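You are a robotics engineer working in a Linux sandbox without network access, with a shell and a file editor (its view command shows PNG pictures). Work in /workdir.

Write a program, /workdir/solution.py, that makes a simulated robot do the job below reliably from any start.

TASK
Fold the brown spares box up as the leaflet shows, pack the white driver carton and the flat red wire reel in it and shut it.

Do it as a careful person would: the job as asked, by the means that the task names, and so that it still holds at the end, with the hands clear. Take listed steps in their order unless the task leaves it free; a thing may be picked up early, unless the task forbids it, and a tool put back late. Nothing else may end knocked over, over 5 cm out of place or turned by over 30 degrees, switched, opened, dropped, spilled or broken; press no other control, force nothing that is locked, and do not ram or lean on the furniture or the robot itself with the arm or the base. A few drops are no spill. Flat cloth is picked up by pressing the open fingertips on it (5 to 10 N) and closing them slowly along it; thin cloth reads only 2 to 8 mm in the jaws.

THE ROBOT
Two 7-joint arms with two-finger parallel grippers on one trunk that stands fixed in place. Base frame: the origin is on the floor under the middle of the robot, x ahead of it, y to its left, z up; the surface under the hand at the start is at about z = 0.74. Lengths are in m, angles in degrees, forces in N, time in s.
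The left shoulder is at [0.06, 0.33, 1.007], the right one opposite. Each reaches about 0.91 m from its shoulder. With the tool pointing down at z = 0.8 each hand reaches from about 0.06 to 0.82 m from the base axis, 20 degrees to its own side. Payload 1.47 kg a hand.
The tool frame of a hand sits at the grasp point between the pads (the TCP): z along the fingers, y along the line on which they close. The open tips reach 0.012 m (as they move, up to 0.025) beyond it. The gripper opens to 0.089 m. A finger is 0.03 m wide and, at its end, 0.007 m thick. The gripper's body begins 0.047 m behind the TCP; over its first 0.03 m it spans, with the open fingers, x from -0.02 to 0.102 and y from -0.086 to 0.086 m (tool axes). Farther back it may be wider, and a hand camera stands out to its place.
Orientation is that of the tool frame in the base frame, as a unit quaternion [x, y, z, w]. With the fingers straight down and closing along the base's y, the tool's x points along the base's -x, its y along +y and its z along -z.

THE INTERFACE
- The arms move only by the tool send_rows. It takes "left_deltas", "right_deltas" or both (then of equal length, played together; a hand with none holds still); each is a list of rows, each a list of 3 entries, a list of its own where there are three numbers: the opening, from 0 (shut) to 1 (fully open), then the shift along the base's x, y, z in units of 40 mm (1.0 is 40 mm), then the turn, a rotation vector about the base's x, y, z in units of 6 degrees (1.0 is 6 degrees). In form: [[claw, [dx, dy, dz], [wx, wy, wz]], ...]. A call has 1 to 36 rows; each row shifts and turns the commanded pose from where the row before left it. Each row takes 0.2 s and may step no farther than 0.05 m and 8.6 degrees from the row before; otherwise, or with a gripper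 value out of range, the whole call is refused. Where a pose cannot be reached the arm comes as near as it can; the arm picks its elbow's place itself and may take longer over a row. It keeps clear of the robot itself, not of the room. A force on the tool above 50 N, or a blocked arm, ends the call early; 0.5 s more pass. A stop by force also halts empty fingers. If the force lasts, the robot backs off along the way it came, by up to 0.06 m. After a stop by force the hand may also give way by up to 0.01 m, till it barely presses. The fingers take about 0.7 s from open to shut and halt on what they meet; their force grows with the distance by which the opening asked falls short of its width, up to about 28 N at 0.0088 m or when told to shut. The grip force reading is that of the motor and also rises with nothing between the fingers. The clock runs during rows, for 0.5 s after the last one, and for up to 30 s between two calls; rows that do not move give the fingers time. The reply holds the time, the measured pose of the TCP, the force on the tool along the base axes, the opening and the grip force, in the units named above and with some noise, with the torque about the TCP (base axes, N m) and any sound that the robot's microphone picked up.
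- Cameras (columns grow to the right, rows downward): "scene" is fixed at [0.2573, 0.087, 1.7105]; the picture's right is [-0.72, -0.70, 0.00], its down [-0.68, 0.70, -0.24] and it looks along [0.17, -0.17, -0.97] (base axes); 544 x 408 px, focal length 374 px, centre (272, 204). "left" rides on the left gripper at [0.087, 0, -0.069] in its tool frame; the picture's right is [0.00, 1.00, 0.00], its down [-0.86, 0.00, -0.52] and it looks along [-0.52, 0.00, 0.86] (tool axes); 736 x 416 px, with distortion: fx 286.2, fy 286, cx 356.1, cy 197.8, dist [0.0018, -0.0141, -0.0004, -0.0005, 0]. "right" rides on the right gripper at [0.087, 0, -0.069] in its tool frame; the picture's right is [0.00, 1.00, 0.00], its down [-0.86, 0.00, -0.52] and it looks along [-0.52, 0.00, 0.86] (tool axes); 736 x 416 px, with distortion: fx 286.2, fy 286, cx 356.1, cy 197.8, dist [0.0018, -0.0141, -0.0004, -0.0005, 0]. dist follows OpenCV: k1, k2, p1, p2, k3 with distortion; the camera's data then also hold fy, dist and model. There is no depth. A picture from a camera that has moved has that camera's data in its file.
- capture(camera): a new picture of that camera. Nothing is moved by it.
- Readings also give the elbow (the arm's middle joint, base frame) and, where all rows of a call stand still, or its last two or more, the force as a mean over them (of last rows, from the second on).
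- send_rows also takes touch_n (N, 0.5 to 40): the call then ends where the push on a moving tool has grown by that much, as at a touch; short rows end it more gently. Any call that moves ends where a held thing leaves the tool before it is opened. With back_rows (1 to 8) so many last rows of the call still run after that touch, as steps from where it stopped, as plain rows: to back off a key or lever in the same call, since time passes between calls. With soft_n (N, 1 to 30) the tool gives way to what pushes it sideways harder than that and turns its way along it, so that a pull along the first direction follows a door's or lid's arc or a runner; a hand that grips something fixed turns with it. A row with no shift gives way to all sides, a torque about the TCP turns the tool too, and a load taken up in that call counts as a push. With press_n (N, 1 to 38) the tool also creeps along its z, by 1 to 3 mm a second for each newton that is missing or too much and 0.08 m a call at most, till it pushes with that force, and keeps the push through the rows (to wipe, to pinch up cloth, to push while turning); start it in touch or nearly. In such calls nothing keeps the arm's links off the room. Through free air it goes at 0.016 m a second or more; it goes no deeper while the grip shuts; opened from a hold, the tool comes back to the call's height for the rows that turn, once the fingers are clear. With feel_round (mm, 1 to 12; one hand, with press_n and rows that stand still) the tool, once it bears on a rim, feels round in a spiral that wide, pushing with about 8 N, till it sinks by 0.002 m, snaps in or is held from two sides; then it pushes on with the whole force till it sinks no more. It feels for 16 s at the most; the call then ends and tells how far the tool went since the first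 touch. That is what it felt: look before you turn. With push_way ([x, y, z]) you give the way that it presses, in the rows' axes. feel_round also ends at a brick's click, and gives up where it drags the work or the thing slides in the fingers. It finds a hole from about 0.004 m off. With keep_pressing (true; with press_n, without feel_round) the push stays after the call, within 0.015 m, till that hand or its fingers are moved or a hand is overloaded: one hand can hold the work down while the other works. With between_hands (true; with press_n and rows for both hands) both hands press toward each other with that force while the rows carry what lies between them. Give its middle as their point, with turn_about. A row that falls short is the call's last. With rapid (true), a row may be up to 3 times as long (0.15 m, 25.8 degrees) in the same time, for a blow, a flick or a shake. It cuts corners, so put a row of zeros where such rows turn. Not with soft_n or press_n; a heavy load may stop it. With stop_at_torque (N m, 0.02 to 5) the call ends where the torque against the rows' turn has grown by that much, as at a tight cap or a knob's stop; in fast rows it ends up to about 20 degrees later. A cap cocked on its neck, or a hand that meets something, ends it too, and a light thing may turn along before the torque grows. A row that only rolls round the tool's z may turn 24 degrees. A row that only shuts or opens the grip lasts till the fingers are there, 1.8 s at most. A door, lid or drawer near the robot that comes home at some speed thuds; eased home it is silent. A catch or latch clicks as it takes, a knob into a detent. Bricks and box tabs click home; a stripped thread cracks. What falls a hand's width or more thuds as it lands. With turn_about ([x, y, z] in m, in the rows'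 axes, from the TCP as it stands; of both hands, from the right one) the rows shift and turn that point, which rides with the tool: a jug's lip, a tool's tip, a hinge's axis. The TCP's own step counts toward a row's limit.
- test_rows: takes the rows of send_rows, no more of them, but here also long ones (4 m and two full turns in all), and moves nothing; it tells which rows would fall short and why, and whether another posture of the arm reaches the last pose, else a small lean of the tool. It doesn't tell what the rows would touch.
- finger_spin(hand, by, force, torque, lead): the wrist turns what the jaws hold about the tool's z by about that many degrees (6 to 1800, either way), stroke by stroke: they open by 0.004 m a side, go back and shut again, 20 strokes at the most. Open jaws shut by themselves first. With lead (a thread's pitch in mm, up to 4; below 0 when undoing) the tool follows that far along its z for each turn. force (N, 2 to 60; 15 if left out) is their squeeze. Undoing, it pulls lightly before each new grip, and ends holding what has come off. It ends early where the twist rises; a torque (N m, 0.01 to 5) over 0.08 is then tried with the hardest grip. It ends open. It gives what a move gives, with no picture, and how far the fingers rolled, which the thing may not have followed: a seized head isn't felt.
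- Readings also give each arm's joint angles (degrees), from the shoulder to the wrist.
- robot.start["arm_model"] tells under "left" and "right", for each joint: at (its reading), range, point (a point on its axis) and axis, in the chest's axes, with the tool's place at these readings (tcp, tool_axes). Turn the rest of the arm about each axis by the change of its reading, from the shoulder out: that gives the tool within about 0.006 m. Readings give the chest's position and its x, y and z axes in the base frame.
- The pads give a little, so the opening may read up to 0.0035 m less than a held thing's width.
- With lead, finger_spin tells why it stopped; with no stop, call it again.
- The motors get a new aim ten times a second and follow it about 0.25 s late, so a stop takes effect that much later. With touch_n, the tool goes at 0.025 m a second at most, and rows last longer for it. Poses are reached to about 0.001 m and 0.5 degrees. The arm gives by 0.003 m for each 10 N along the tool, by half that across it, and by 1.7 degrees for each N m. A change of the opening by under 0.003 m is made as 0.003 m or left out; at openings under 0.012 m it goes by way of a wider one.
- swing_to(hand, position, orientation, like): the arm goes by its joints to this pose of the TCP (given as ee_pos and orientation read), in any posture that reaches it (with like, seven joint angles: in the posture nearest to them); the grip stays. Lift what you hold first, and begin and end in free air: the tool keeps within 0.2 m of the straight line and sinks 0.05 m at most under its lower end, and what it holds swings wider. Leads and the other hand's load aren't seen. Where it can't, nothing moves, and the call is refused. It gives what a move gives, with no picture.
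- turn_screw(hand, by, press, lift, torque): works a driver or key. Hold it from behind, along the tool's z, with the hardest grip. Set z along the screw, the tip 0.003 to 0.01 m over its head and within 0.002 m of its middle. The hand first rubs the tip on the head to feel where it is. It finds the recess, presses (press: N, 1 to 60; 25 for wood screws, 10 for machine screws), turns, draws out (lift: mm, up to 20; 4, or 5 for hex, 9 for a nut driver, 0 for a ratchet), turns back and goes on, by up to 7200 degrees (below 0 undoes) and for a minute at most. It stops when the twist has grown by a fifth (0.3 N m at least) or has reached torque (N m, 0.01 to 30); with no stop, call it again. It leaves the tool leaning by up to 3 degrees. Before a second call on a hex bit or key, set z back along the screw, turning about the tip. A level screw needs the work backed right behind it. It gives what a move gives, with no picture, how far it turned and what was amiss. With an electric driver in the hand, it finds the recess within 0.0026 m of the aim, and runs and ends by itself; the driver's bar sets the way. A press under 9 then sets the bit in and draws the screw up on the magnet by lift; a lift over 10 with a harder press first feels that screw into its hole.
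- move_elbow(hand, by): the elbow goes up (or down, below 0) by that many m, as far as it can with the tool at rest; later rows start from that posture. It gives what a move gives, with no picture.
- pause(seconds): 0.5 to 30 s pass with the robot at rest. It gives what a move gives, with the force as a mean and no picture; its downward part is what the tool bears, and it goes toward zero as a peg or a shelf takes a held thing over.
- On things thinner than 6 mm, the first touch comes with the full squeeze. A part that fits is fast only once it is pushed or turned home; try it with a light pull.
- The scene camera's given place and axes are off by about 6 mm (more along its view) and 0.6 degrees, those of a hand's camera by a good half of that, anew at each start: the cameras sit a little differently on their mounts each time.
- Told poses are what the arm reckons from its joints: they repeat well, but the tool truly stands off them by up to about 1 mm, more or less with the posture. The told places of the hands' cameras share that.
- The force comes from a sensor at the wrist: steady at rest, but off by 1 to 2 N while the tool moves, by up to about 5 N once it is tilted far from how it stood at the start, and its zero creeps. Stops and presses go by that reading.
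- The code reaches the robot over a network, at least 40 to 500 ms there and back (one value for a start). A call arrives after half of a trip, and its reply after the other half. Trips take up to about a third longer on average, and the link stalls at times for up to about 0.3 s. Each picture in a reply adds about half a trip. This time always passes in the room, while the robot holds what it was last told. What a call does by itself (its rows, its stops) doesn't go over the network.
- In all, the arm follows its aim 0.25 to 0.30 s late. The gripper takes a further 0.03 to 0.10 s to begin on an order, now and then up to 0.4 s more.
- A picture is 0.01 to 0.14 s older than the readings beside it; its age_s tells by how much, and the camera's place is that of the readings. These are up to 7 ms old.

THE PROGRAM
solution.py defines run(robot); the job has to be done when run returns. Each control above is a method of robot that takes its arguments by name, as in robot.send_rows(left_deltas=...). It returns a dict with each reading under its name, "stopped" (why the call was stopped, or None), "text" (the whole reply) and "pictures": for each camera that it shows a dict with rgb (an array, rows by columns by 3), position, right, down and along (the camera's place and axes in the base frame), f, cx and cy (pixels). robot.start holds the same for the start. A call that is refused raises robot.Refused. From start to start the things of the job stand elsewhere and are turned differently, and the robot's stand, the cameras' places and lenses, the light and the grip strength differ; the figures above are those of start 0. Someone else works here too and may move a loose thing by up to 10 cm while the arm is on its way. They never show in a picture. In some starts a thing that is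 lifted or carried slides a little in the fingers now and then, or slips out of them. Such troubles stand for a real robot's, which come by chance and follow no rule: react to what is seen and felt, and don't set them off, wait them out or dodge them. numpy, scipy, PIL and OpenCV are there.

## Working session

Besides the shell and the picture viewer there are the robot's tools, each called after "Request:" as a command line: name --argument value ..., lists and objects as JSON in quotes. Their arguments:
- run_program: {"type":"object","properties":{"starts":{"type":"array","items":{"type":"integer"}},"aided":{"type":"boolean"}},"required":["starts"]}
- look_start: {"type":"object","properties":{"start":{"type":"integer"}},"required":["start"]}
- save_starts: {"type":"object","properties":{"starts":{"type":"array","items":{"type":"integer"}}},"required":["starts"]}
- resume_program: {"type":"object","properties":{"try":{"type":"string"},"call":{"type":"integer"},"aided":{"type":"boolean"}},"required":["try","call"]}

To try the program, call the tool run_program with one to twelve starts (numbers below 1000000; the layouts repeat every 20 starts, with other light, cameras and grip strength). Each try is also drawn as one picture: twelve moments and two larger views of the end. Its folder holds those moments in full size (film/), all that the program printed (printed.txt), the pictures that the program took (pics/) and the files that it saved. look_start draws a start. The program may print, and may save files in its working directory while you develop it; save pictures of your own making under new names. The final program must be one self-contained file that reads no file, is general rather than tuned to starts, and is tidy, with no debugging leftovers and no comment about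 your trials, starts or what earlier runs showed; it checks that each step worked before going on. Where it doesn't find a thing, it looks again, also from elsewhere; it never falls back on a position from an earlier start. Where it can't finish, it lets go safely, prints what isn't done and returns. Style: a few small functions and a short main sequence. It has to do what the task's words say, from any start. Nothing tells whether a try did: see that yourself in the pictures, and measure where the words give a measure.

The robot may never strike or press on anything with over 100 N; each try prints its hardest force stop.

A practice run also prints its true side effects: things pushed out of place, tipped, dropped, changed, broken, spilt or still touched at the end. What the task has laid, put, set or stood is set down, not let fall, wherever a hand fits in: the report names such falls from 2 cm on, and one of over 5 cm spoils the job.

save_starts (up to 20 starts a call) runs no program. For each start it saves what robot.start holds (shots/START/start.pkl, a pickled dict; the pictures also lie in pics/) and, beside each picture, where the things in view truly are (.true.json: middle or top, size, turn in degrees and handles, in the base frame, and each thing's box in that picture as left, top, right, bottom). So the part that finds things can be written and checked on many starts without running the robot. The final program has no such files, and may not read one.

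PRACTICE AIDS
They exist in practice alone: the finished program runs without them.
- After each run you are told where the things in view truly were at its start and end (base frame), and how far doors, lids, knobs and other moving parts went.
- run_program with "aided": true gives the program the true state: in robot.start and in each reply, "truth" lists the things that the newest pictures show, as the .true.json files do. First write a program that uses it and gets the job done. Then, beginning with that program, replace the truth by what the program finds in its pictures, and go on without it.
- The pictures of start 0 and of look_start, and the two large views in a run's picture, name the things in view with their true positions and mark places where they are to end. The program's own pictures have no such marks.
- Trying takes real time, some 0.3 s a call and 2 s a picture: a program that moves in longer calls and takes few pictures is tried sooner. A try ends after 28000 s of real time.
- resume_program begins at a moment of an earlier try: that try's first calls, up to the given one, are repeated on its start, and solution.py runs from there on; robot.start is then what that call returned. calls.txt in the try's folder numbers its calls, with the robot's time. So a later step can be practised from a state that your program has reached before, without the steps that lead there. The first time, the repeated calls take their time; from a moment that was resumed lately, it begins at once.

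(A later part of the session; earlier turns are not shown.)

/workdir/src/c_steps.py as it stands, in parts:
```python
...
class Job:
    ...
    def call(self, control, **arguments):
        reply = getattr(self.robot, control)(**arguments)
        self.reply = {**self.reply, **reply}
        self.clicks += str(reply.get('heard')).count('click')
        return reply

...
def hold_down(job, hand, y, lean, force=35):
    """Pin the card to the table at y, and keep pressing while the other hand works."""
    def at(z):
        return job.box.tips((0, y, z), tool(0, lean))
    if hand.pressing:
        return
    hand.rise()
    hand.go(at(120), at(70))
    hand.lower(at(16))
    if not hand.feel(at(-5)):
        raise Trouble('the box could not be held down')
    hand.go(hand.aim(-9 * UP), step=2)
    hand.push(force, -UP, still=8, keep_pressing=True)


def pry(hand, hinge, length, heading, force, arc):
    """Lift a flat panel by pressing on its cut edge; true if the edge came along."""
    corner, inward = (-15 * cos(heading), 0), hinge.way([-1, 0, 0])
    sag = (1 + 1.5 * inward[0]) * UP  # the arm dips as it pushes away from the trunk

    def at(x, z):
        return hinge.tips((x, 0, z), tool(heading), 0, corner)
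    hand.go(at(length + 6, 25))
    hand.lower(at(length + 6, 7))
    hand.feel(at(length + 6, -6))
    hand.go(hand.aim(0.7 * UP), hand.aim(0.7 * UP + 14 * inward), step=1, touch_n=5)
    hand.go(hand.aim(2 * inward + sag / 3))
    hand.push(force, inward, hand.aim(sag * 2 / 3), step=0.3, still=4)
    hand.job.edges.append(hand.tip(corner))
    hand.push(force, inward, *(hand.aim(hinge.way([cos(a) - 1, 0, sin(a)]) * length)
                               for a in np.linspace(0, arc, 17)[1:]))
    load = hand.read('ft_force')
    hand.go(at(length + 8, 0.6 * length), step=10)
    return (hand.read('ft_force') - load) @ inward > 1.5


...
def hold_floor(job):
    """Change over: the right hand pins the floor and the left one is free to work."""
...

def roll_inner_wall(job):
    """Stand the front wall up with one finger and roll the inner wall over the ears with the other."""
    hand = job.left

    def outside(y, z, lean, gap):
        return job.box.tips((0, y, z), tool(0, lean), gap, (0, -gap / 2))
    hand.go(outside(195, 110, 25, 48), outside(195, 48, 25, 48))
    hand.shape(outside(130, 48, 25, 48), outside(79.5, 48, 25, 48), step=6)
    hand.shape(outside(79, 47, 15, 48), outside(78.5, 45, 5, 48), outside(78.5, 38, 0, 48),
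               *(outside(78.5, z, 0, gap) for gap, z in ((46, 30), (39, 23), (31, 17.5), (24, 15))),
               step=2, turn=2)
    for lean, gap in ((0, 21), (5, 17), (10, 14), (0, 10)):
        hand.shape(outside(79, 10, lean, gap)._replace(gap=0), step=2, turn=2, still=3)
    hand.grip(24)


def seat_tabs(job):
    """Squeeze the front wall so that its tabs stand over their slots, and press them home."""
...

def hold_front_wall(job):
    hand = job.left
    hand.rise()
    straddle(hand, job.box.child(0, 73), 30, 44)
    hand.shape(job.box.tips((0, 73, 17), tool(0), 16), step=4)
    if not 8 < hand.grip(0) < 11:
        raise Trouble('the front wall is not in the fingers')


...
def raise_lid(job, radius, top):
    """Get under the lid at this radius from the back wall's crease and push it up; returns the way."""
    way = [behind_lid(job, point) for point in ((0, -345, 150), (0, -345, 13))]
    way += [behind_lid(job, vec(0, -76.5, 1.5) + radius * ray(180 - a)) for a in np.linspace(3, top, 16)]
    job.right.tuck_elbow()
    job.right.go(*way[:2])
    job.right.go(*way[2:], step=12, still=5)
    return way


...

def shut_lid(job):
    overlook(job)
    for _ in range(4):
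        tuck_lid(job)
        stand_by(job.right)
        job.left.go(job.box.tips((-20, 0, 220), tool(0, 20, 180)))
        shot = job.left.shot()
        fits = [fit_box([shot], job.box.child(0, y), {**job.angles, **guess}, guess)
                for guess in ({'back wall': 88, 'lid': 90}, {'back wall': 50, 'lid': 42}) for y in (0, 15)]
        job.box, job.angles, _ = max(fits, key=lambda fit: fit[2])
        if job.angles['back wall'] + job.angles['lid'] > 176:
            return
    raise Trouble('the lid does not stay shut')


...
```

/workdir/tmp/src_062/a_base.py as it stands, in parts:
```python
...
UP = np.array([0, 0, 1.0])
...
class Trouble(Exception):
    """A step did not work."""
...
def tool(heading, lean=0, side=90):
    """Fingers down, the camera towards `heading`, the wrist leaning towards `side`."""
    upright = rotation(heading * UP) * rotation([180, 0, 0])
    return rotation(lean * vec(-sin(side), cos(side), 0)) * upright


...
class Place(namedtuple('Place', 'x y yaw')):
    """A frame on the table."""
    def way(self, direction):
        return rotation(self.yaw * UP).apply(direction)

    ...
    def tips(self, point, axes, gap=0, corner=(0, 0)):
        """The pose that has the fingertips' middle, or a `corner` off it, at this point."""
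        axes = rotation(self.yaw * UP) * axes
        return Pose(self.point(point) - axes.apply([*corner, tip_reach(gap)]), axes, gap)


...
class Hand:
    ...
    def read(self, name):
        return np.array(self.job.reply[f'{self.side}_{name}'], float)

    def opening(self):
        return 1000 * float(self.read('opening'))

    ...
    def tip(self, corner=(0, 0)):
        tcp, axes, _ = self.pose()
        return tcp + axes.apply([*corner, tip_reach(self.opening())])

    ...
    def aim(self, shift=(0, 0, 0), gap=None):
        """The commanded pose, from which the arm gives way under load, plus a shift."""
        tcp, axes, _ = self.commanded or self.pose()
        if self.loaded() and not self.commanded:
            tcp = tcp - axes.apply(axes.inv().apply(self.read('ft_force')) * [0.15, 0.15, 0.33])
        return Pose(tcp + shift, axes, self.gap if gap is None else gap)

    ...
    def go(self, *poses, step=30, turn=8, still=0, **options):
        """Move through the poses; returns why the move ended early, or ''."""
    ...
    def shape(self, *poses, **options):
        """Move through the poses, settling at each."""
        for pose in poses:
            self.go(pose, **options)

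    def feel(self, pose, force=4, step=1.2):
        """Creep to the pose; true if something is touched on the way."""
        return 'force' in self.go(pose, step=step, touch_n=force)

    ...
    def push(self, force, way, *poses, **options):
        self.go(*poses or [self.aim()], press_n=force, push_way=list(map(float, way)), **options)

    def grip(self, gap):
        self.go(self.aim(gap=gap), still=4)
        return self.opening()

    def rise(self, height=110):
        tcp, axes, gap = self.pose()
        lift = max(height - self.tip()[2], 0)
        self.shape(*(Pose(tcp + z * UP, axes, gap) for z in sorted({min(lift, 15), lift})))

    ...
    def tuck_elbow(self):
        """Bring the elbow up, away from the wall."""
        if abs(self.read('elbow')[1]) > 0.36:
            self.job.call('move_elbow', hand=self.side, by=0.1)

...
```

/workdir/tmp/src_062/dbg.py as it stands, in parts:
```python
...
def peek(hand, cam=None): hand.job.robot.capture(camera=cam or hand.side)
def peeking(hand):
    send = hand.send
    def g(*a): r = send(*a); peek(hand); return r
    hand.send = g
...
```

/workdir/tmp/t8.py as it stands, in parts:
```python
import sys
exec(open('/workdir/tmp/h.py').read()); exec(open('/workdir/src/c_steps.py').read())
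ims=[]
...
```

```bash
cd /workdir && ./lg 063_start8 '^(27[2-9]|28[0-9]|29[0-4]) |^\* fit_box \(36' 60 | tail -26 | cut -c1-130; for r in 063_start2 063_start4 063_start6 063_start11; do ./lg $r . 2000 | awk '/#STEP 7/{f=1} /#STEP 9/{f=0} f' | tail -33 | head -26 | grep -E 'TRUE|fit_box|roll|pinch' | cut -c1-130 | sed 's/roll_inner_wall<lock_front_wall//'; echo; done
```

```text
287 roll_inner_wall<lock_front_wall l [ 1.1 53.5 40.6] F[-5.8 3. 19.6] g52.8
288 roll_inner_wall<lock_front_wall l [ 0.9 59.6 24.8] F[-0. 2.3 4.1] g38.8
289 roll_inner_wall<lock_front_wall l [ 1. 63. 19.4] F[-0.2 2.5 5.6] g32.4
290 roll_inner_wall<lock_front_wall l [ 0.8 66.3 17. ] F[0.3 0.5 4.1] g25.6
291 roll_inner_wall<lock_front_wall l [ 1.1 67.7 17. ] F[-2.9 3.5 14.8] g23.6
292 roll_inner_wall<lock_front_wall l [ 1.2 68.5 16.1] F[-2.2 -1.3 11.8] g22.4
293 roll_inner_wall<lock_front_wall l [ 1.2 70.2 16.5] F[-1.8 -3.1 8.5] g18.8
294 roll_inner_wall<lock_front_wall l [ 1.3 70.3 15.5] F[-3. -2.1 12.5] g18.8
* fit_box (364.3,96.4,0.1) 768 
* fit_box (364.3,96.3,0.1) 774 fl=2
* fit_box (364.7,96.6,0.1) 740 
* fit_box (364.8,96.4,0.1) 745 fl=23
* fit_box (364.8,93.2,0.1) 700 f=28
* fit_box (365.1,93.2,0.1) 730 f=32 fl=23
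* fit_box (365.0,95.6,0.1) 568 f=33
* fit_box (365.1,93.3,0.1) 668 f=32 fl=58
* fit_box (363.8,94.0,0.3) 463 f=31
* fit_box (362.3,93.9,0.6) 508 f=28 nw=-5
* fit_box (364.0,91.9,1.0) 498 f=28
* fit_box (364.0,92.0,1.1) 504 f=28 nw=-1
* fit_box (364.3,91.5,1.5) 475 f=28
* fit_box (364.1,91.5,1.5) 480 f=28 nw=87
* fit_box (368.8,90.0,0.7) 469 f=32
* fit_box (368.8,90.0,0.7) 472 f=32 fw=-2
* fit_box (368.2,90.1,0.8) 437 f=33
* fit_box (368.2,89.9,1.0) 444 f=33 fw=87
316 pinch<raise_front_wall l [ 0.4 133.3 24.9] F[-0.8 -2.3 1.4] g2.9
321  l [ 0.5 173.1 57.7] F[ 0.5 -0.1 -0.3] g48.4
322  l [ 0.6 108. 57.7] F[0.7 1.5 0.9] g48.1
323  l [ 0.4 58.5 58.5] F[0.8 2.8 2.2] g48.8
324  l [ 0.4 54.7 55.2] F[ 0.6 -0.2 3.8] g48.8
325  l [ 0.4 53.7 49.8] F[-0. 0.3 4.9] g48.8
326  l [ 0.5 53.5 44.7] F[-4.5 2. 13.9] g50.4
327  l [ 0.7 55.6 30.4] F[1.3 0.8 2.4] g45.5 STOP the held thing left the tool; the commanded
328  l [ 0.2 56.1 30.8] F[1.8 0.6 0.5] g46.1
329  l [ 0.4 58.8 24.6] F[ 1.8 0.4 -0.3] g39.6 STOP the held thing left the tool; the commanded
330  l [ 0.4 58.7 24.8] F[0.4 1.8 3.5] g40.0
331  l [ 0.8 63. 20.3] F[-0.8 2.5 6.6] g31.7
332  l [ 0.7 66.2 18. ] F[1. 1. 5.] g24.8
333  l [ 0.6 67.5 17.7] F[-4.3 3.6 15.4] g23.2
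334  l [ 0.8 69. 17.6] F[-3.7 1.8 15.2] g20.0
335  l [ 0.8 70.2 17.7] F[-2.8 0.3 12. ] g17.6
336  l [ 1.3 70.2 16.4] F[-1.5 -0.8 11.8] g17.6
337 grip<roll_inner_wall l [ 1.6 70.3 16.9] F[0.2 0. 0.1] g23.6

288 pinch<raise_front_wall l [ -0.2 133.2 25. ] F[-2.1 -1.3 1.6] g2.9
293  l [ 0. 172.8 58.2] F[-0.1 0.3 1. ] g48.3
294  l [ 1.5 107.2 58.8] F[-0.5 1.4 1.5] g48.0
295  l [ 1.1 58.3 58.4] F[0.2 2.8 1.6] g49.3
296  l [ 1.3 54.7 56.6] F[-1. 0.9 5.9] g48.6
297  l [ 1. 53.6 50.4] F[-1. 1.3 7. ] g49.3
298  l [ 1. 52.9 44.2] F[-3.9 3.3 13.9] g51.5
299  l [ 1.3 55. 35.3] F[-0.9 3.4 5.5] g48.0
300  l [ 1.1 58.6 24.6] F[1.3 0.2 1.3] g40.0 STOP the held thing left the tool; the commanded
301  l [ 0.8 59.1 24.7] F[-0.5 1.2 4.5] g40.0
302  l [ 1.1 62.8 20.2] F[0.4 1.8 6. ] g32.3
303  l [ 0.8 66.2 17.1] F[-0.3 1.5 5.8] g25.3
304  l [ 0.8 67.8 17. ] F[-3.7 3.7 14.6] g22.7
305  l [ 0.9 69. 16.5] F[-3.4 1.8 13.1] g20.5
306  l [ 1. 70.5 16.6] F[-1.2 -0.4 10.9] g17.6
307  l [ 1.1 70.6 15.4] F[-1.9 -2.9 9.5] g17.6
308 grip<roll_inner_wall l [ 0.8 70.7 15.7] F[-0.2 0.2 0.8] g24.0

289 pinch<raise_front_wall l [ 0.3 133.5 25.6] F[ 1. -3.2 0.6] g2.8
294  l [ 0.6 172.8 58.5] F[ 0.6 -0.1 -0.5] g48.1
295  l [ -0.9 107.6 58.9] F[1. 1.2 0.3] g48.1
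296  l [ 1. 58.3 58.5] F[0.6 2.6 1.5] g48.8
297  l [ 1. 55.9 53.8] F[0.8 0.7 2.5] g48.3
298  l [ 1.3 54.7 48.7] F[-0.2 0.1 4.4] g48.3
299  l [ 1.5 55.3 41.3] F[-2.1 2.6 9.7] g47.6
300  l [ 1.4 56.6 30.4] F[0.6 0.4 2.6] g45.5 STOP the held thing left the tool; the commanded
301  l [ 0.7 56.3 31.2] F[2.5 1.4 0.5] g45.5
302  l [ 0.2 59.3 25.4] F[ 1.9 -0.5 2.5] g38.9
303  l [ 0.4 63.4 21.6] F[0.3 3.5 7.3] g31.3
304  l [-0.6 66.6 16.5] F[ 2.5 -0.2 -0.5] g25.3 STOP the held thing left the tool; the commanded
305  l [-0.4 66.6 16.2] F[-1.2 0.6 4.1] g24.8
306  l [-0.4 67.9 16.1] F[-3.9 2.9 13.9] g22.8
307  l [-0.3 69.7 16.1] F[-3.8 0.5 13.6] g19.1
308  l [ 0.1 71.2 16.2] F[-2.2 0.2 11.7] g16.3
309  l [ 0.1 71.4 15.1] F[-3.7 -1.2 9.7] g16.1
310 grip<roll_inner_wall l [-0.1 72.3 15.4] F[ 1. -0.2 -0.4] g23.7

* fit_box (411.8,32.4,-2.0) 802 ns=84 fs=84 wt=59
328 pinch<raise_front_wall l [ -0.9 133.4 24.8] F[-1.5 -0.7 1.8] g2.9
333  l [ 0.7 174.1 58.2] F[-0.9 0.7 0. ] g48.4
334  l [ -0.8 107.5 58. ] F[-0.8 2.1 0.2] g48.1
335  l [-0.5 57.6 58.9] F[-0.7 3.4 2.4] g48.9
336  l [-0.4 54.2 54.9] F[-1.6 1.6 4.7] g48.9
337  l [-0.1 54.8 49.1] F[-1.3 4.9 7.6] g47.3
338  l [-0.3 54.5 38.2] F[-1. 3.2 4.2] g48.4
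339  l [-0.1 55.5 32. ] F[-1. 3.2 6.1] g46.3
340  l [ 0.5 59.2 25.7] F[-0.2 4.6 8.4] g39.3
341  l [ 0.6 63.5 19.5] F[0.9 3.8 5.2] g30.7
342  l [-0.6 66.4 15.3] F[1.2 3.7 5.7] g26.0
343  l [-0.6 67.7 15.7] F[-4.8 5.4 15.2] g23.1
344  l [-0.3 69.3 15.6] F[-4.7 2.7 12.1] g19.5
345  l [-0.4 71. 15.7] F[-2. 2.1 10.4] g15.6
346  l [-0.3 71.5 14.3] F[-1.4 0.1 8.8] g15.6
347 grip<roll_inner_wall l [-0.2 72. 14.4] F[0.1 0.2 0. ] g23.7
```

```bash
cd /workdir && ./lg 063_start8 . 2000 | awk '/#STEP 7/{f=1} /^288 /{f=0} f' | tail -22 | cut -c1-130; ./ex 063_start8 8 <<'E'
peeking(L)
roll_inner_wall(job)
seat_tabs(job)
E
```

```text
270 fold_panel<raise_front_wall l [ 1.1 102.4 169.7] F[ 0.2 0.1 -0.2] g0.0
271 rise<look l [ 1.2 102.3 169.8] F[0.3 0.2 0.1] g0.0
272 shot<look l [ 1.1 102.4 169.8] F[-0. 0.4 -0.2] g0.0
273 shot<look TRUE fs=86 nfe=83 ns=83 wt=57.4 box(371,22,0.0)
* fit_box (373.7,20.8,-0.6) 738 ns=82 fs=85
* fit_angle wall top 57.0
* fit_box (373.5,22.2,-0.6) 772 fs=85 wt=59 ns=83
274 straddle<raise_front_wall l [ -0.1 151.1 77. ] F[ 0.1 -0.1 0. ] g70.8
275 feel<lower l [ 0.5 149.4 29.9] F[ 0.2 0. -0.2] g70.8
276 pinch<raise_front_wall l [ -0.1 133.8 25.4] F[ 2.3 -2.5 1.1] g3.2
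277 raise_front_wall<attempt l [ 0.1 97.9 74.8] F[0.6 6.5 5.5] g3.2
278 raise_front_wall<attempt l [ -1.2 119.3 82.3] F[ 0.2 -0.2 -0.4] g80.0
279 rise<raise_front_wall l [ -2.3 119.2 97.3] F[ 0.2 -0.1 0. ] g80.0
280 rise<raise_front_wall l [ -1.3 120. 125.4] F[ 0.2 0. -0.1] g80.0
#STEP 8 lock_front_wall 280
281 roll_inner_wall<lock_front_wall l [ 0.7 172.2 58.7] F[-0. 0.1 -0.4] g48.0
282 roll_inner_wall<lock_front_wall l [ -0.2 108.4 56.8] F[-0.6 1. 1. ] g48.0
283 roll_inner_wall<lock_front_wall l [ 0.5 58.3 58.4] F[-0.5 3.1 2.5] g48.8
284 roll_inner_wall<lock_front_wall l [ 0.9 55.2 55.3] F[-0.6 0.1 4.8] g48.8
285 roll_inner_wall<lock_front_wall l [ 1.3 54.3 50. ] F[-0.2 1.1 5.2] g48.8
286 roll_inner_wall<lock_front_wall l [ 1.1 52.4 47.6] F[-5.3 3.3 19.4] g53.2
287 roll_inner_wall<lock_front_wall l [ 1.1 53.5 40.6] F[-5.8 3. 19.6] g52.8
063_start8 call 280
```

Request:
resume_program --try "063_start8" --call 280 --aided true

```text
start 8: the program ran to its end; ended at 644 s after 48 calls; force stops 0; side effects: spares box is still touched; picture: runs/064_start8/film.png
truly, at the start (base frame, m): brown spares box middle [0.418, -0.163, 0.741], turned -168.0 degrees; white driver carton middle [0.311, 0.187, 0.748], turned 74.0 degrees; brown spares box inside top [0.418, -0.165, 0.743], turned -168.0 degrees; flat red wire reel middle [0.412, 0.136, 0.748], turned -71.0 degrees; brown spares box inner wall middle [0.384, -0.001, 0.741], turned to -0.0 degrees (shut 90.0, open 0.0); brown spares box wall top middle [0.39, -0.031, 0.741], turned to -0.0 degrees (shut 90.0, open 0.0); brown spares box back wall middle [0.439, -0.265, 0.741], turned to -0.0 degrees (shut 90.0, open 0.0); brown spares box left front ear middle [0.513, -0.038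, 0.741], turned to -0.0 degrees (shut 90.0, open 0.0); brown spares box front wall middle [0.396, -0.061, 0.741], turned to -0.0 degrees (shut 90.0, open 0.0); brown spares box right side middle [0.301, -0.187, 0.741], turned to -0.0 degrees (shut 90.0, open 0.0); brown spares box right back ear middle [0.322, -0.288, 0.741], turned to 0.0 degrees (shut 90.0, open 0.0); brown spares box left side middle [0.534, -0.138, 0.741], turned to -0.0 degrees (shut 90.0, open 0.0); brown spares box left back ear middle [0.555, -0.239, 0.741], turned to 0.0 degrees (shut 90.0, open 0.0); brown spares box lid middle [0.459, -0.362, 0.741], turned to 0.0 degrees (shut 90.0, open 0.0); brown spares box right front ear middle [0.28, -0.087, 0.741], turned to -0.0 degrees (shut 90.0, open 0.0); box leaflet middle [0.679, -0.114, 0.873], turned -80.0 degrees
truly, at the end (base frame, m): brown spares box middle [0.371, 0.023, 0.741], turned 179.0 degrees; white driver carton middle [0.319, 0.324, 0.748], turned 0.0 degrees; brown spares box inside top [0.371, 0.021, 0.743], turned 179.0 degrees; flat red wire reel middle [0.317, 0.441, 0.748], turned -46.0 degrees; brown spares box inner wall middle [0.372, 0.105, 0.798], turned to 56.2 degrees (shut 90.0, open 0.0); brown spares box wall top middle [0.373, 0.132, 0.788], turned to 56.5 degrees (shut 90.0, open 0.0); brown spares box back wall middle [0.371, -0.082, 0.742], turned to 0.2 degrees (shut 90.0, open 0.0); brown spares box left back ear middle [0.435, -0.054, 0.771], turned to 85.0 degrees (shut 90.0, open 0.0); brown spares box right back ear middle [0.306, -0.052, 0.771], turned to 85.9 degrees (shut 90.0, open 0.0); brown spares box front wall middle [0.372, 0.116, 0.763], turned to 52.0 degrees (shut 90.0, open 0.0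); brown spares box left front ear middle [0.437, 0.097, 0.771], turned to 85.7 degrees (shut 90.0, open 0.0); brown spares box left side middle [0.465, 0.022, 0.769], turned to 85.6 degrees (shut 90.0, open 0.0); brown spares box right front ear middle [0.307, 0.1, 0.771], turned to 83.5 degrees (shut 90.0, open 0.0); brown spares box right side middle [0.278, 0.023, 0.769], turned to 85.0 degrees (shut 90.0, open 0.0); brown spares box lid middle [0.37, -0.181, 0.742], turned to -0.2 degrees (shut 90.0, open 0.0); brown spares box left lid wing middle [0.478, -0.185, 0.742], turned to 0.0 degrees (shut 90.0, open 0.0)
truly, parts that move: brown spares box inner wall turns from 90 (shut) to 0 (open) degrees: -0 at the start, -7.4 to 97.7 on the way, 56.2 at the end; brown spares box wall top turns from 90 (shut) to 0 (open) degrees: -0 at the start, -0 to 112.3 on the way, 56.5 at the end; brown spares box back wall turns from 90 (shut) to 0 (open) degrees: -0 at the start, -0 to 0.2 on the way, 0.2 at the end; brown spares box left front ear turns from 90 (shut) to 0 (open) degrees: -0 at the start, -17.7 to 161.9 on the way, 85.7 at the end; brown spares box front wall turns from 90 (shut) to 0 (open) degrees: -0 at the start, -0 to 90.9 on the way, 52 at the end; brown spares box right side turns from 90 (shut) to 0 (open) degrees: -0 at the start, -0 to 138.2 on the way, 85 at the end; brown spares box right back ear turns from 90 (shut) to 0 (open) degrees: 0 at the start, -7.2 to 161.5 on the way, 85.9 at the end; brown spares box left side turns from 90 (shut) to 0 (open) degrees: -0 at the start, -0 to 142.6 on the way, 85.6 at the end
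```

```bash
cd /workdir && ./lp l . 40
```

```text
== runs/064_start8
#STEP 0 exp 280
281 roll_inner_wall l [ 0. 172.9 58.3] F[-0.1 0.2 -0.1] g48.0 | fw=31 fs=85 nfe=83 ns=82 wt=56.0 box(371,22,0.0)
283 roll_inner_wall l [ -0.8 108.2 57.8] F[-0. 1.2 0.7] g48.0 | fw=54 iw=3.6 fs=85 nfe=83 ns=82 wt=85.3 box(371,22,0.0)
285 roll_inner_wall l [ 0.5 58.3 58.6] F[0.8 3. 1.5] g48.8 | fw=87 iw=3.8 ffe=98 fs=85 nfe=106 ns=82 wt=75.1 box(371,22,0.0)
287 roll_inner_wall l [ 0.8 55.2 55.7] F[-0.2 0.2 4.3] g48.8 | fw=91 iw=8.5 ffe=103 fs=86 nfe=113 ns=85 wt=76.2 box(371,22,0.0)
289 roll_inner_wall l [ 1.1 54. 50.1] F[-0.5 1. 6.6] g49.2 | fw=91 iw=10.7 ffe=100 fs=90 nfe=110 ns=91 wt=86.5 box(371,22,0.0)
291 roll_inner_wall l [ 0.8 52.5 47.7] F[-5.5 3.6 19.5] g53.6 | fw=91 iw=15.4 ffe=100 fs=90 nfe=109 ns=92 wt=85.3 box(371,22,0.0)
293 roll_inner_wall l [ 1.1 53.5 40.1] F[-4.7 3. 18.7] g52.8 | fw=91 iw=48.0 ffe=101 fs=90 nfe=106 ns=92 wt=67.2 box(371,22,0.0)
295 roll_inner_wall l [ 1.1 59. 25.8] F[0.8 2.3 3.9] g40.4 | fw=90 iw=42.3 fs=90 ns=90 wt=92.5 box(371,22,0.0)
297 roll_inner_wall l [ 1.1 63.2 19.8] F[-0. 2.8 5.4] g32.0 | fw=90 iw=50.1 fs=90 ns=90 wt=97.2 box(371,22,0.0)
299 roll_inner_wall l [ 1.1 66.4 17.4] F[1. 1.8 6.6] g25.6 | fw=90 iw=59.0 fs=90 ns=90 wt=97.7 box(371,22,0.0)
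301 roll_inner_wall l [ 0.9 68.1 17.3] F[-3.3 5.4 16.8] g22.8 | fw=89 iw=65.4 fs=90 ns=90 wt=95.3 box(371,22,0.0)
303 roll_inner_wall l [ 1.2 68.2 16.4] F[-2.8 -2.4 12.3] g22.4 | fw=89 iw=68.5 fs=90 ns=90 wt=93.1 box(371,22,0.0)
305 roll_inner_wall l [ 1.2 69.8 16.7] F[-2.5 -1.3 9.8] g19.2 | fw=89 iw=83.5 fs=90 ns=89 wt=82.8 box(371,22,0.0)
307 roll_inner_wall l [ 1.5 70.2 16. ] F[-2.7 -1.5 11.6] g19.2 | fw=89 iw=84.6 fs=90 ns=89 wt=82.2 box(371,22,0.0)
309 grip l [ 0.9 69.9 16. ] F[-0.8 -2. -0.4] g24.0 | fw=89 iw=79.9 fs=89 ns=89 wt=83.2 box(371,22,0.0)
311 seat_tabs l [ 0.8 72.9 20.1] F[ 0.6 -2.7 -1.2] g24.0 | fw=89 iw=82.1 fs=89 ns=89 wt=83.7 box(371,22,0.0)
313 seat_tabs l [ 1.1 72.2 20.6] F[ 0.5 -2.1 0.7] g15.2 | fw=89 iw=96.9 fs=88 ns=88 wt=74.4 box(371,23,-1.0)
315 grip l [ 0.2 73.5 19.9] F[-0.3 0.3 0.3] g24.0 | fw=89 iw=97.7 fs=88 ns=88 wt=73.9 box(371,23,-1.0)
317 seat_tabs l [-0.2 73.2 80.2] F[ 0.1 0. -0.4] g24.0 | fw=89 iw=97.5 fs=88 ns=88 wt=74.0 box(371,23,-1.0)
319 seat_tabs l [ 0.3 73.6 72. ] F[-0.1 -0.1 0. ] g0.0 | fw=89 iw=97.3 fs=88 ns=88 wt=74.1 box(371,23,-1.0)
321 feel l [ 0. 73.1 59.4] F[ 0.1 -0.1 -0.2] g0.0 STOP touch | fw=89 iw=97.0 fs=88 ns=88 wt=74.3 box(371,23,-1.0)
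323 seat_tabs l [ 0.8 72.4 58.8] F[-10.4 6.5 26.8] g0.0 | fw=89 iw=96.3 fs=88 ns=88 wt=74.8 box(371,23,-1.0) | fw=89 iw=96.2 fs=88 ns=88 wt=74.8 box(371,23,-1.0) | fw=52 iw=56.2 fs=86 nfe=84 ns=85 wt=
The box is folded, packed and shut.
```

```bash
cd /workdir && ./ex 063_start8 8 290 <<'E'
hand = L
L.gap = 24
def outside(y, z, lean, gap):
    return job.box.tips((0, y, z), tool(0, lean), gap, (0, -gap / 2))
def at(z, gap, lean=0):
    return job.box.tips((0, 72, z), tool(0, lean), gap)
peek(L)
for k in range(4):
    hand.shape(at(15, 26), still=1)
    hand.go(at(16.5, 10)._replace(gap=0), step=0.5, still=4); peek(L)
    if hand.opening() < 11: break
E
```

```text
063_start8 call 290
```

Request:
resume_program --try "063_start8" --call 290 --aided true

```text
start 8: the program ran to its end; ended at 623 s after 13 calls; force stops 0; side effects: spares box is still touched; spares box front is still touched; spares box inner is still touched; picture: runs/065_start8/film.png
truly, at the start (base frame, m): brown spares box middle [0.418, -0.163, 0.741], turned -168.0 degrees; white driver carton middle [0.311, 0.187, 0.748], turned 74.0 degrees; brown spares box inside top [0.418, -0.165, 0.743], turned -168.0 degrees; flat red wire reel middle [0.412, 0.136, 0.748], turned -71.0 degrees; brown spares box inner wall middle [0.384, -0.001, 0.741], turned to -0.0 degrees (shut 90.0, open 0.0); brown spares box wall top middle [0.39, -0.031, 0.741], turned to -0.0 degrees (shut 90.0, open 0.0); brown spares box back wall middle [0.439, -0.265, 0.741], turned to -0.0 degrees (shut 90.0, open 0.0); brown spares box left front ear middle [0.513, -0.038, 0.741], turned to -0.0 degrees (shut 90.0, open 0.0); brown spares box front wall middle [0.396, -0.061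, 0.741], turned to -0.0 degrees (shut 90.0, open 0.0); brown spares box right side middle [0.301, -0.187, 0.741], turned to -0.0 degrees (shut 90.0, open 0.0); brown spares box right back ear middle [0.322, -0.288, 0.741], turned to 0.0 degrees (shut 90.0, open 0.0); brown spares box left side middle [0.534, -0.138, 0.741], turned to -0.0 degrees (shut 90.0, open 0.0); brown spares box left back ear middle [0.555, -0.239, 0.741], turned to 0.0 degrees (shut 90.0, open 0.0); brown spares box lid middle [0.459, -0.362, 0.741], turned to 0.0 degrees (shut 90.0, open 0.0); brown spares box right front ear middle [0.28, -0.087, 0.741], turned to -0.0 degrees (shut 90.0, open 0.0); box leaflet middle [0.679, -0.114, 0.873], turned -80.0 degrees
truly, at the end (base frame, m): brown spares box middle [0.371, 0.023, 0.741], turned 180.0 degrees; white driver carton middle [0.319, 0.324, 0.748], turned 0.0 degrees; brown spares box inside top [0.371, 0.021, 0.743], turned 180.0 degrees; flat red wire reel middle [0.317, 0.441, 0.748], turned -46.0 degrees; brown spares box inner wall middle [0.372, 0.089, 0.772], turned to 93.0 degrees (shut 90.0, open 0.0); brown spares box front wall middle [0.372, 0.1, 0.769], turned to 89.0 degrees (shut 90.0, open 0.0); brown spares box wall top middle [0.372, 0.097, 0.797], turned to 76.7 degrees (shut 90.0, open 0.0); brown spares box left front ear middle [0.434, 0.096, 0.77], turned to 89.5 degrees (shut 90.0, open 0.0); brown spares box back wall middle [0.37, -0.081, 0.742], turned to 0.2 degrees (shut 90.0, open 0.0); brown spares box left back ear middle [0.433, -0.053, 0.769], turned to 85.0 degrees (shut 90.0, open 0.0); brown spares box right back ear middle [0.308, -0.052, 0.77], turned to 85.9 degrees (shut 90.0, open 0.0);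 brown spares box left side middle [0.463, 0.022, 0.769], turned to 89.0 degrees (shut 90.0, open 0.0); brown spares box right side middle [0.279, 0.024, 0.769], turned to 88.8 degrees (shut 90.0, open 0.0); brown spares box lid middle [0.37, -0.18, 0.742], turned to -0.2 degrees (shut 90.0, open 0.0); brown spares box right lid wing middle [0.262, -0.183, 0.742], turned to 0.0 degrees (shut 90.0, open 0.0); box leaflet middle [0.679, -0.114, 0.873], turned -80.0 degrees
truly, parts that move: brown spares box inner wall turns from 90 (shut) to 0 (open) degrees: -0 at the start, -0 to 93 on the way, 93 at the end; brown spares box wall top turns from 90 (shut) to 0 (open) degrees: -0 at the start, -0 to 97.8 on the way, 76.7 at the end; brown spares box back wall turns from 90 (shut) to 0 (open) degrees: -0 at the start, -0 to 0.2 on the way, 0.2 at the end; brown spares box left front ear turns from 90 (shut) to 0 (open) degrees: -0 at the start, -0 to 102.8 on the way, 89.5 at the end; brown spares box front wall turns from 90 (shut) to 0 (open) degrees: -0 at the start, -0 to 90.9 on the way, 89 at the end; brown spares box right side turns from 90 (shut) to 0 (open) degrees: -0 at the start, -0 to 91.5 on the way, 88.8 at the end; brown spares box right back ear turns from 90 (shut) to 0 (open) degrees: 0 at the start, 0 to 85.9 on the way, 85.9 at the end; brown spares box left side turns from 90 (shut) to 0 (open) degrees: -0 at the start, -0 to 90.1 on the way, 89 at the end
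```

```bash
cd /workdir && ./lp l . 40; for r in 063_start2 063_start4 063_start6 063_start11 059_start0 059_start1 059_start3 059_start4; do ./lg $r 'seat_tabs|click' 12 | grep -E 'click|g(9|1)[0-9.]*$' | cut -c1-120; done
```

```text
== runs/065_start8
#STEP 0 exp 290 | fw=90 iw=58.9 fs=90 ns=90 wt=97.8 box(371,22,0.0)
292 exp l [ 0.9 67.7 16.4] F[ 1.3 -6.1 1.1] g25.2
293 exp l [ 0.9 68.6 16.9] F[ 2.5 -4.4 0. ] g22.4 | fw=89 iw=68.8 fs=90 ns=90 wt=92.9 box(371,23,0.0)
295 exp l [-0.3 70.7 16.4] F[-0.7 -2.9 2.8] g26.8
296 exp l [-0.3 69.2 16.4] F[ 0.8 -5. -1.1] g21.6 | fw=89 iw=73.3 fs=90 ns=90 wt=89.7 box(371,23,0.0)
298 exp l [-0.9 72.3 16.1] F[-0.9 -2.2 1.8] g26.0
299 exp l [-0.6 70.8 16.2] F[ 0.4 -3.3 0. ] g18.8 | fw=89 iw=86.9 fs=90 ns=89 wt=80.6 box(371,23,0.0)
301 exp l [-0.4 72.1 15.7] F[ 0.1 -1.5 0.9] g26.8
302 exp l [-0.6 71.6 15.9] F[ 1.1 -2.7 -0.3] g17.2 | fw=89 iw=92.8 fs=89 ns=89 wt=76.9 box(371,23,0.0)
The box is folded, packed and shut.
339 seat_tabs<lock_front_wall l [-0.3 74.3 20.4] F[-0.7 2.5 1.7] g9.2
343 feel<seat_tabs l [-0.2 72. 59.1] F[0.3 0.2 0.1] g0.0 STOP touch <<heard: click, click
310 seat_tabs<lock_front_wall l [ 0.1 74.5 21. ] F[-1.9 3.1 7.1] g9.3
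312 seat_tabs<lock_front_wall l [ 0. 73.2 80. ] F[-0. 0.2 0.8] g24.3 <<heard: click, click
311 seat_tabs<lock_front_wall l [ 0.1 73.5 19.6] F[ 0.9 0. -0.5] g23.7 <<heard: click, click
312 seat_tabs<lock_front_wall l [ 0.5 74.6 20. ] F[ 2.3 2.3 -0.2] g9.7
348 seat_tabs<lock_front_wall l [-1.1 72.8 19.8] F[-0.7 -0.1 0.3] g23.7 <<heard: click, click
349 seat_tabs<lock_front_wall l [-0.5 74.5 20. ] F[-1. 2.9 0.3] g9.6
289 seat_tabs<lock_front_wall l [ 0.2 74.3 20. ] F[-2.5 3.2 0.4] g9.5 <<heard: click, click
288 seat_tabs<lock_front_wall l [ 0.3 74.2 20.8] F[-0.3 3.4 4. ] g9.2
292 feel<seat_tabs l [-0. 72.2 59.1] F[-0.5 0.4 0.2] g0.0 STOP touch <<heard: click, click
367 seat_tabs<lock_front_wall l [ 0.1 75. 21.2] F[-0.6 2.7 2.4] g9.7
371 feel<seat_tabs l [-0.2 73.5 58.5] F[-0.1 -0.4 0.4] g0.0 STOP touch <<heard: click, click
365 grip<roll_inner_wall l [ 2.1 72.3 15.7] F[-0.3 0.2 1. ] g24.3 <<heard: click, click
367 seat_tabs<lock_front_wall l [ 0.9 73.2 19.9] F[2.1 1.1 0.9] g9.6
```

```bash
cd /workdir && ./ex 063_start8 8 290 <<'E'
hand = L
L.gap = 24
def at(z, gap, lean=0):
    return job.box.tips((0, 78.5, z), tool(0, lean), gap, (0, -gap / 2))
for k in range(4):
    w = hand.opening()
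    hand.shape(at(15, w + 5, -6), step=2, turn=3, still=1)
    hand.go(at(15, w, -6)._replace(gap=0), still=3); peek(L)
    hand.go(at(15, max(10, w - 5), 12)._replace(gap=0), turn=2, still=1); peek(L)
    if hand.opening() < 13: break
hand.go(at(15, 10, 0)._replace(gap=0), turn=2, still=1); peek(L)
E
```

```text
063_start8 call 290
```

Request:
resume_program --try "063_start8" --call 290 --aided true

```text
start 8: the program ran to its end; ended at 640 s after 22 calls; force stops 0; side effects: spares box is still touched; spares box front is still touched; spares box inner is still touched; picture: runs/066_start8/film.png
truly, at the start (base frame, m): brown spares box middle [0.418, -0.163, 0.741], turned -168.0 degrees; white driver carton middle [0.311, 0.187, 0.748], turned 74.0 degrees; brown spares box inside top [0.418, -0.165, 0.743], turned -168.0 degrees; flat red wire reel middle [0.412, 0.136, 0.748], turned -71.0 degrees; brown spares box inner wall middle [0.384, -0.001, 0.741], turned to -0.0 degrees (shut 90.0, open 0.0); brown spares box wall top middle [0.39, -0.031, 0.741], turned to -0.0 degrees (shut 90.0, open 0.0); brown spares box back wall middle [0.439, -0.265, 0.741], turned to -0.0 degrees (shut 90.0, open 0.0); brown spares box left front ear middle [0.513, -0.038, 0.741], turned to -0.0 degrees (shut 90.0, open 0.0); brown spares box front wall middle [0.396, -0.061, 0.741], turned to -0.0 degrees (shut 90.0, open 0.0); brown spares box right side middle [0.301, -0.187, 0.741], turned to -0.0 degrees (shut 90.0, open 0.0); brown spares box right back ear middle [0.322, -0.288, 0.741], turned to 0.0 degrees (shut 90.0, open 0.0); brown spares box left side middle [0.534, -0.138, 0.741], turned to -0.0 degrees (shut 90.0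, open 0.0); brown spares box left back ear middle [0.555, -0.239, 0.741], turned to 0.0 degrees (shut 90.0, open 0.0); brown spares box lid middle [0.459, -0.362, 0.741], turned to 0.0 degrees (shut 90.0, open 0.0); brown spares box right front ear middle [0.28, -0.087, 0.741], turned to -0.0 degrees (shut 90.0, open 0.0); box leaflet middle [0.679, -0.114, 0.873], turned -80.0 degrees
truly, at the end (base frame, m): brown spares box middle [0.371, 0.022, 0.741], turned 179.0 degrees; white driver carton middle [0.319, 0.324, 0.748], turned 0.0 degrees; brown spares box inside top [0.371, 0.02, 0.743], turned 179.0 degrees; flat red wire reel middle [0.317, 0.441, 0.748], turned -46.0 degrees; brown spares box inner wall middle [0.372, 0.092, 0.771], turned to 100.2 degrees (shut 90.0, open 0.0); brown spares box front wall middle [0.372, 0.099, 0.769], turned to 89.7 degrees (shut 90.0, open 0.0); brown spares box wall top middle [0.372, 0.095, 0.797], turned to 80.2 degrees (shut 90.0, open 0.0); brown spares box left front ear middle [0.435, 0.095, 0.77], turned to 89.6 degrees (shut 90.0, open 0.0); brown spares box back wall middle [0.37, -0.082, 0.742], turned to 0.2 degrees (shut 90.0, open 0.0); brown spares box left back ear middle [0.434, -0.054, 0.77], turned to 85.0 degrees (shut 90.0, open 0.0); brown spares box right back ear middle [0.308, -0.053, 0.77], turned to 85.9 degrees (shut 90.0, open 0.0); brown spares box left side middle [0.464, 0.021, 0.769], turned to 88.7 degrees (shut 90.0, open 0.0); brown spares box right side middle [0.279, 0.023, 0.769], turned to 88.7 degrees (shut 90.0, open 0.0); brown spares box lid middle [0.369, -0.181, 0.742], turned to -0.2 degrees (shut 90.0, open 0.0); brown spares box right lid wing middle [0.261, -0.184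, 0.742], turned to 0.0 degrees (shut 90.0, open 0.0); brown spares box lid flap middle [0.368, -0.276, 0.741], turned to 0.0 degrees (shut 90.0, open 0.0)
truly, parts that move: brown spares box inner wall turns from 90 (shut) to 0 (open) degrees: -0 at the start, -0 to 111 on the way, 100.2 at the end; brown spares box wall top turns from 90 (shut) to 0 (open) degrees: -0 at the start, -0 to 97.9 on the way, 80.2 at the end; brown spares box back wall turns from 90 (shut) to 0 (open) degrees: -0 at the start, -0 to 0.2 on the way, 0.2 at the end; brown spares box left front ear turns from 90 (shut) to 0 (open) degrees: -0 at the start, -0 to 91.8 on the way, 89.6 at the end; brown spares box front wall turns from 90 (shut) to 0 (open) degrees: -0 at the start, -0 to 90.5 on the way, 89.7 at the end; brown spares box right side turns from 90 (shut) to 0 (open) degrees: -0 at the start, -0 to 90 on the way, 88.7 at the end; brown spares box right back ear turns from 90 (shut) to 0 (open) degrees: 0 at the start, 0 to 85.9 on the way, 85.9 at the end; brown spares box left side turns from 90 (shut) to 0 (open) degrees: -0 at the start, -0 to 90.1 on the way, 88.7 at the end
```

```bash
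cd /workdir && ./lp l . 40
```

```text
== runs/066_start8
#STEP 0 exp 290
291 exp l [ 0.6 66.6 14.3] F[0. 6.5 5.6] g31.2
292 exp l [ 0.2 68.1 14.6] F[-0.2 5.9 4.4] g27.2 | fw=90 iw=71.1 fs=90 ns=90 wt=89.7 box(371,22,0.0)
294 exp l [ 0.3 71.1 17.2] F[2.4 2.2 4.9] g16.0 | fw=89 iw=99.1 fs=88 ns=88 wt=72.2 box(371,22,0.0)
296 exp l [-0.8 70.9 13.1] F[-1.4 6.3 2.7] g22.0
297 exp l [-1.2 75.5 13.3] F[ 0.8 10. 1.4] g12.4 | fw=90 iw=110.5 fs=88 ns=88 wt=69.5 box(371,22,0.0)
299 exp l [-0.7 71. 14.9] F[-1.2 -5.6 0. ] g16.0 | fw=89 iw=106.2 fs=88 ns=88 wt=65.5 box(371,22,0.0)
301 exp l [-0.4 70.7 13.4] F[ 0.2 5.3 -0.2] g22.4
302 exp l [-0.5 75.4 13. ] F[0.8 9. 0.2] g12.4 | fw=90 iw=110.7 fs=88 ns=88 wt=69.3 box(371,22,-1.0)
304 exp l [-0.1 70.8 14.8] F[-0.3 -6.2 0. ] g16.0 | fw=89 iw=106.8 fs=88 ns=88 wt=65.1 box(371,22,-1.0)
306 exp l [-0.9 70.9 12.7] F[-1.9 5.9 2.4] g21.2
307 exp l [-0.9 75.2 12.6] F[-0.5 9. 1.7] g12.4 | fw=90 iw=111.0 fs=88 ns=88 wt=69.0 box(371,22,-1.0)
309 exp l [-0.6 70.8 14.5] F[-0.5 -6.5 -2.8] g16.0 | fw=89 iw=107.1 fs=88 ns=88 wt=64.6 box(371,22,-1.0)
311 exp l [-0.5 74.3 13.4] F[-0.7 2.5 0. ] g9.6 | fw=90 iw=100.2 fs=89 ns=89 wt=80.2 box(371,22,-1.0)
The box is folded, packed and shut.
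```

```bash
cd /workdir && python3 - <<'E'
p='/workdir/src/c_steps.py'; s=open(p).read()
def rep(a,b):
    global s
    assert s.count(a)==1,a
    s=s.replace(a,b)
a=s.index('def roll_inner_wall('); b=s.index('def hold_front_wall(')
s=s[:a]+'''def outside(job, y, z, lean, gap):
    """The left hand over the front wall, with the tip of its outer finger at y and z."""
    return job.box.tips((0, y, z), tool(0, lean), gap, (0, -gap / 2))


def roll_inner_wall(job):
    """Stand the front wall up with one finger and roll the inner wall over the ears with the other."""
    hand = job.left
    hand.go(outside(job, 195, 110, 25, 48), outside(job, 195, 48, 25, 48))
    hand.shape(outside(job, 130, 48, 25, 48), outside(job, 79.5, 48, 25, 48), step=6)
    hand.shape(outside(job, 79, 47, 15, 48), outside(job, 78.5, 45, 5, 48), step=2, turn=2)
    for gap, z in ((48, 38), (46, 30), (39, 23), (31, 17.5), (24, 15)):
        hand.shape(outside(job, 78.5, z, 0, gap), step=2, turn=2)


def squeeze_inner_wall(job):
    """Squeeze the inner wall upright; rocking the hand lifts its tabs over the floor."""
    hand = job.left

    def shut(lean, width):
        return outside(job, 78.5, 15, lean, width)._replace(gap=0)
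    for _ in range(4):
        width = hand.opening()
        hand.shape(outside(job, 78.5, 15, -6, width + 5), shut(-6, width), turn=3, still=3)
        hand.shape(shut(12, width - 6), turn=2, still=1)
        hand.grip(22)
        hand.shape(outside(job, 79, 15, 0, 22), shut(0, 10), turn=3, still=3)
        if hand.opening() < 11:
            return
    raise Trouble('the inner wall does not go upright')


def seat_tabs(job):
    """Press on the front wall's top, so that the tabs go home in their slots."""
    hand = job.left

    def at(z, gap):
        return job.box.tips((0, 73, z), tool(0), gap)
    hand.grip(24)
    hand.shape(at(80, 24), at(72, 0), step=10)
    hand.feel(at(50, 0))
    hand.go(hand.aim(-13 * UP), step=1.5, still=3)
    hand.rise(80)


def lock_front_wall(job):
    hold_floor(job)
    for _ in range(4):
        if job.clicks < 2:
            roll_inner_wall(job)
            squeeze_inner_wall(job)
            seat_tabs(job)
    if job.clicks < 2:
        raise Trouble('the tabs did not click into their slots')
    job.angles.update({'near side': 90, 'far side': 90, 'front wall': 90, 'wall top': 88, 'inner wall': 92})


'''+s[b:]
rep('''    job.right.tuck_elbow()
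    job.right.go(*way[:2])
''','''    for pose in way[:2]:
        job.right.go(pose)
        job.right.tuck_elbow()
''')
rep("hand.go(hand.aim(-9 * UP), step=2)","hand.go(hand.aim(-0.48 * force * UP), step=2)")
rep('''    hand.go(hand.aim(2 * inward + sag / 3))
    hand.push(force, inward, hand.aim(sag * 2 / 3), step=0.3, still=4)
''','''    hand.go(hand.aim(-UP), hand.aim(2 * inward - UP))
    hand.push(force, inward, hand.aim(sag), step=0.3, still=5)
''')
rep("sag = (1 + 1.5 * inward[0]) * UP","sag = inward[0] * UP")
rep('''def shut_lid(job):''','''def press_lid(job):
    """Press the tucked lid's front down level with the walls; true if it gets there."""
    def at(z):
        return job.box.tips((0, 45, z), tool(0))
    job.left.go(at(120), at(80))
    job.left.feel(at(56), 12)
    level = job.left.tip()[2] < 62
    job.left.rise()
    return level


def shut_lid(job):''')
rep("job.angles['lid'] > 176:","job.angles['lid'] > 172 and press_lid(job):")
open(p,'w').write(s)
E
./ex 063_start2 14 590 <<'E'
job.box = Place(441.3,99.6,0.3)
print(press_lid(job)); L.go(job.box.tips((-20, 0, 220), tool(0, 20, 180))); peek(L)
job.call('pause', seconds=20); peek(L)
E
```

```text
063_start2 call 590
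```

Request:
resume_program --try "063_start2" --call 590 --aided true

```text
start 2: the program ran to its end; ended at 1142 s after 8 calls; force stops 1, the hardest at 50 N; side effects: none; picture: runs/067_start2/film.png
truly, at the start (base frame, m): brown spares box middle [0.468, -0.173, 0.741], turned 174.0 degrees; white driver carton middle [0.354, 0.113, 0.748], turned 61.0 degrees; brown spares box inside top [0.468, -0.175, 0.743], turned 174.0 degrees; flat red wire reel middle [0.468, 0.126, 0.748], turned -73.0 degrees; brown spares box inner wall middle [0.486, -0.009, 0.741], turned to -0.0 degrees (shut 90.0, open 0.0); brown spares box back wall middle [0.457, -0.277, 0.741], turned to -0.0 degrees (shut 90.0, open 0.0); brown spares box wall top middle [0.483, -0.039, 0.741], turned to -0.0 degrees (shut 90.0, open 0.0); brown spares box right back ear middle [0.339, -0.263, 0.741], turned to 0.0 degrees (shut 90.0, open 0.0); brown spares box right side middle [0.35, -0.161, 0.741], turned to -0.0 degrees (shut 90.0, open 0.0); brown spares box front wall middle [0.479, -0.07, 0.741], turned to -0.0 degrees (shut 90.0, open 0.0); brown spares box right front ear middle [0.361, -0.059, 0.741], turned to -0.0 degrees (shut 90.0, open 0.0); brown spares box lid middle [0.447, -0.376, 0.741], turned to 0.0 degrees (shut 90.0, open 0.0); brown spares box right lid wing middle [0.339, -0.367, 0.741], turned to 0.0 degrees (shut 90.0, open 0.0); brown spares box left back ear middle [0.576, -0.288, 0.741], turned to 0.0 degrees (shut 90.0, open 0.0); brown spares box left side middle [0.587, -0.186, 0.741], turned to -0.0 degrees (shut 90.0, open 0.0); blue workshop t-shirt middle [0.628, 0.358, 0.784], its own corners (two of the hem,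 then the upper outer ends) [[0.722, 0.366, 0.744], [0.618, 0.339, 0.742], [0.708, 0.487, 0.752], [0.697, 0.298, 0.741]], the middle of its top edge [0.517, 0.39, 0.744], 12% lying open
truly, at the end (base frame, m): brown spares box middle [0.441, 0.097, 0.741], turned -180.0 degrees; brown spares box lid middle [0.441, 0.09, 0.795], turned to 93.1 degrees (shut 90.0, open 0.0); brown spares box wall top middle [0.441, 0.171, 0.797], turned to 87.8 degrees (shut 90.0, open 0.0); brown spares box right lid wing middle [0.354, 0.093, 0.774], turned to 88.1 degrees (shut 90.0, open 0.0); brown spares box lid flap middle [0.441, 0.162, 0.771], turned to 86.7 degrees (shut 90.0, open 0.0); brown spares box right side middle [0.35, 0.097, 0.769], turned to 89.4 degrees (shut 90.0, open 0.0); brown spares box inner wall middle [0.441, 0.167, 0.77], turned to 91.5 degrees (shut 90.0, open 0.0); brown spares box front wall middle [0.441, 0.174, 0.769], turned to 89.5 degrees (shut 90.0, open 0.0); brown spares box back wall middle [0.442, 0.019, 0.769], turned to 87.8 degrees (shut 90.0, open 0.0); brown spares box left lid wing middle [0.529, 0.094, 0.774], turned to 88.1 degrees (shut 90.0, open 0.0); brown spares box left side middle [0.533, 0.098, 0.769], turned to 89.4 degrees (shut 90.0, open 0.0); box leaflet middle [0.727, -0.149, 0.873], turned -94.0 degrees; blue workshop t-shirt middle [0.628, 0.358, 0.784], its own corners (two of the hem, then the upper outer ends) [[0.722, 0.366, 0.744], [0.618, 0.339, 0.742], [0.708, 0.487, 0.752], [0.697, 0.298, 0.741]], the middle of its top edge [0.517, 0.39, 0.744], 12% lying open
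truly, parts that move: brown spares box inner wall turns from 90 (shut) to 0 (open) degrees: -0 at the start, -7.1 to 109.5 on the way, 91.5 at the end; brown spares box back wall turns from 90 (shut) to 0 (open) degrees: -0 at the start, -0.6 to 90.5 on the way, 87.8 at the end; brown spares box wall top turns from 90 (shut) to 0 (open) degrees: -0 at the start, -0 to 110.4 on the way, 87.8 at the end; brown spares box right back ear turns from 90 (shut) to 0 (open) degrees: 0 at the start, -11.8 to 159.7 on the way, 89.6 at the end; brown spares box right side turns from 90 (shut) to 0 (open) degrees: -0 at the start, -0 to 140.4 on the way, 89.4 at the end; brown spares box front wall turns from 90 (shut) to 0 (open) degrees: -0 at the start, -0.1 to 90.8 on the way, 89.5 at the end; brown spares box right front ear turns from 90 (shut) to 0 (open) degrees: -0 at the start, -11.8 to 161.5 on the way, 89.6 at the end; brown spares box lid turns from 90 (shut) to 0 (open) degrees: 0 at the start, -0.2 to 93.1 on the way, 93.1 at the end
```

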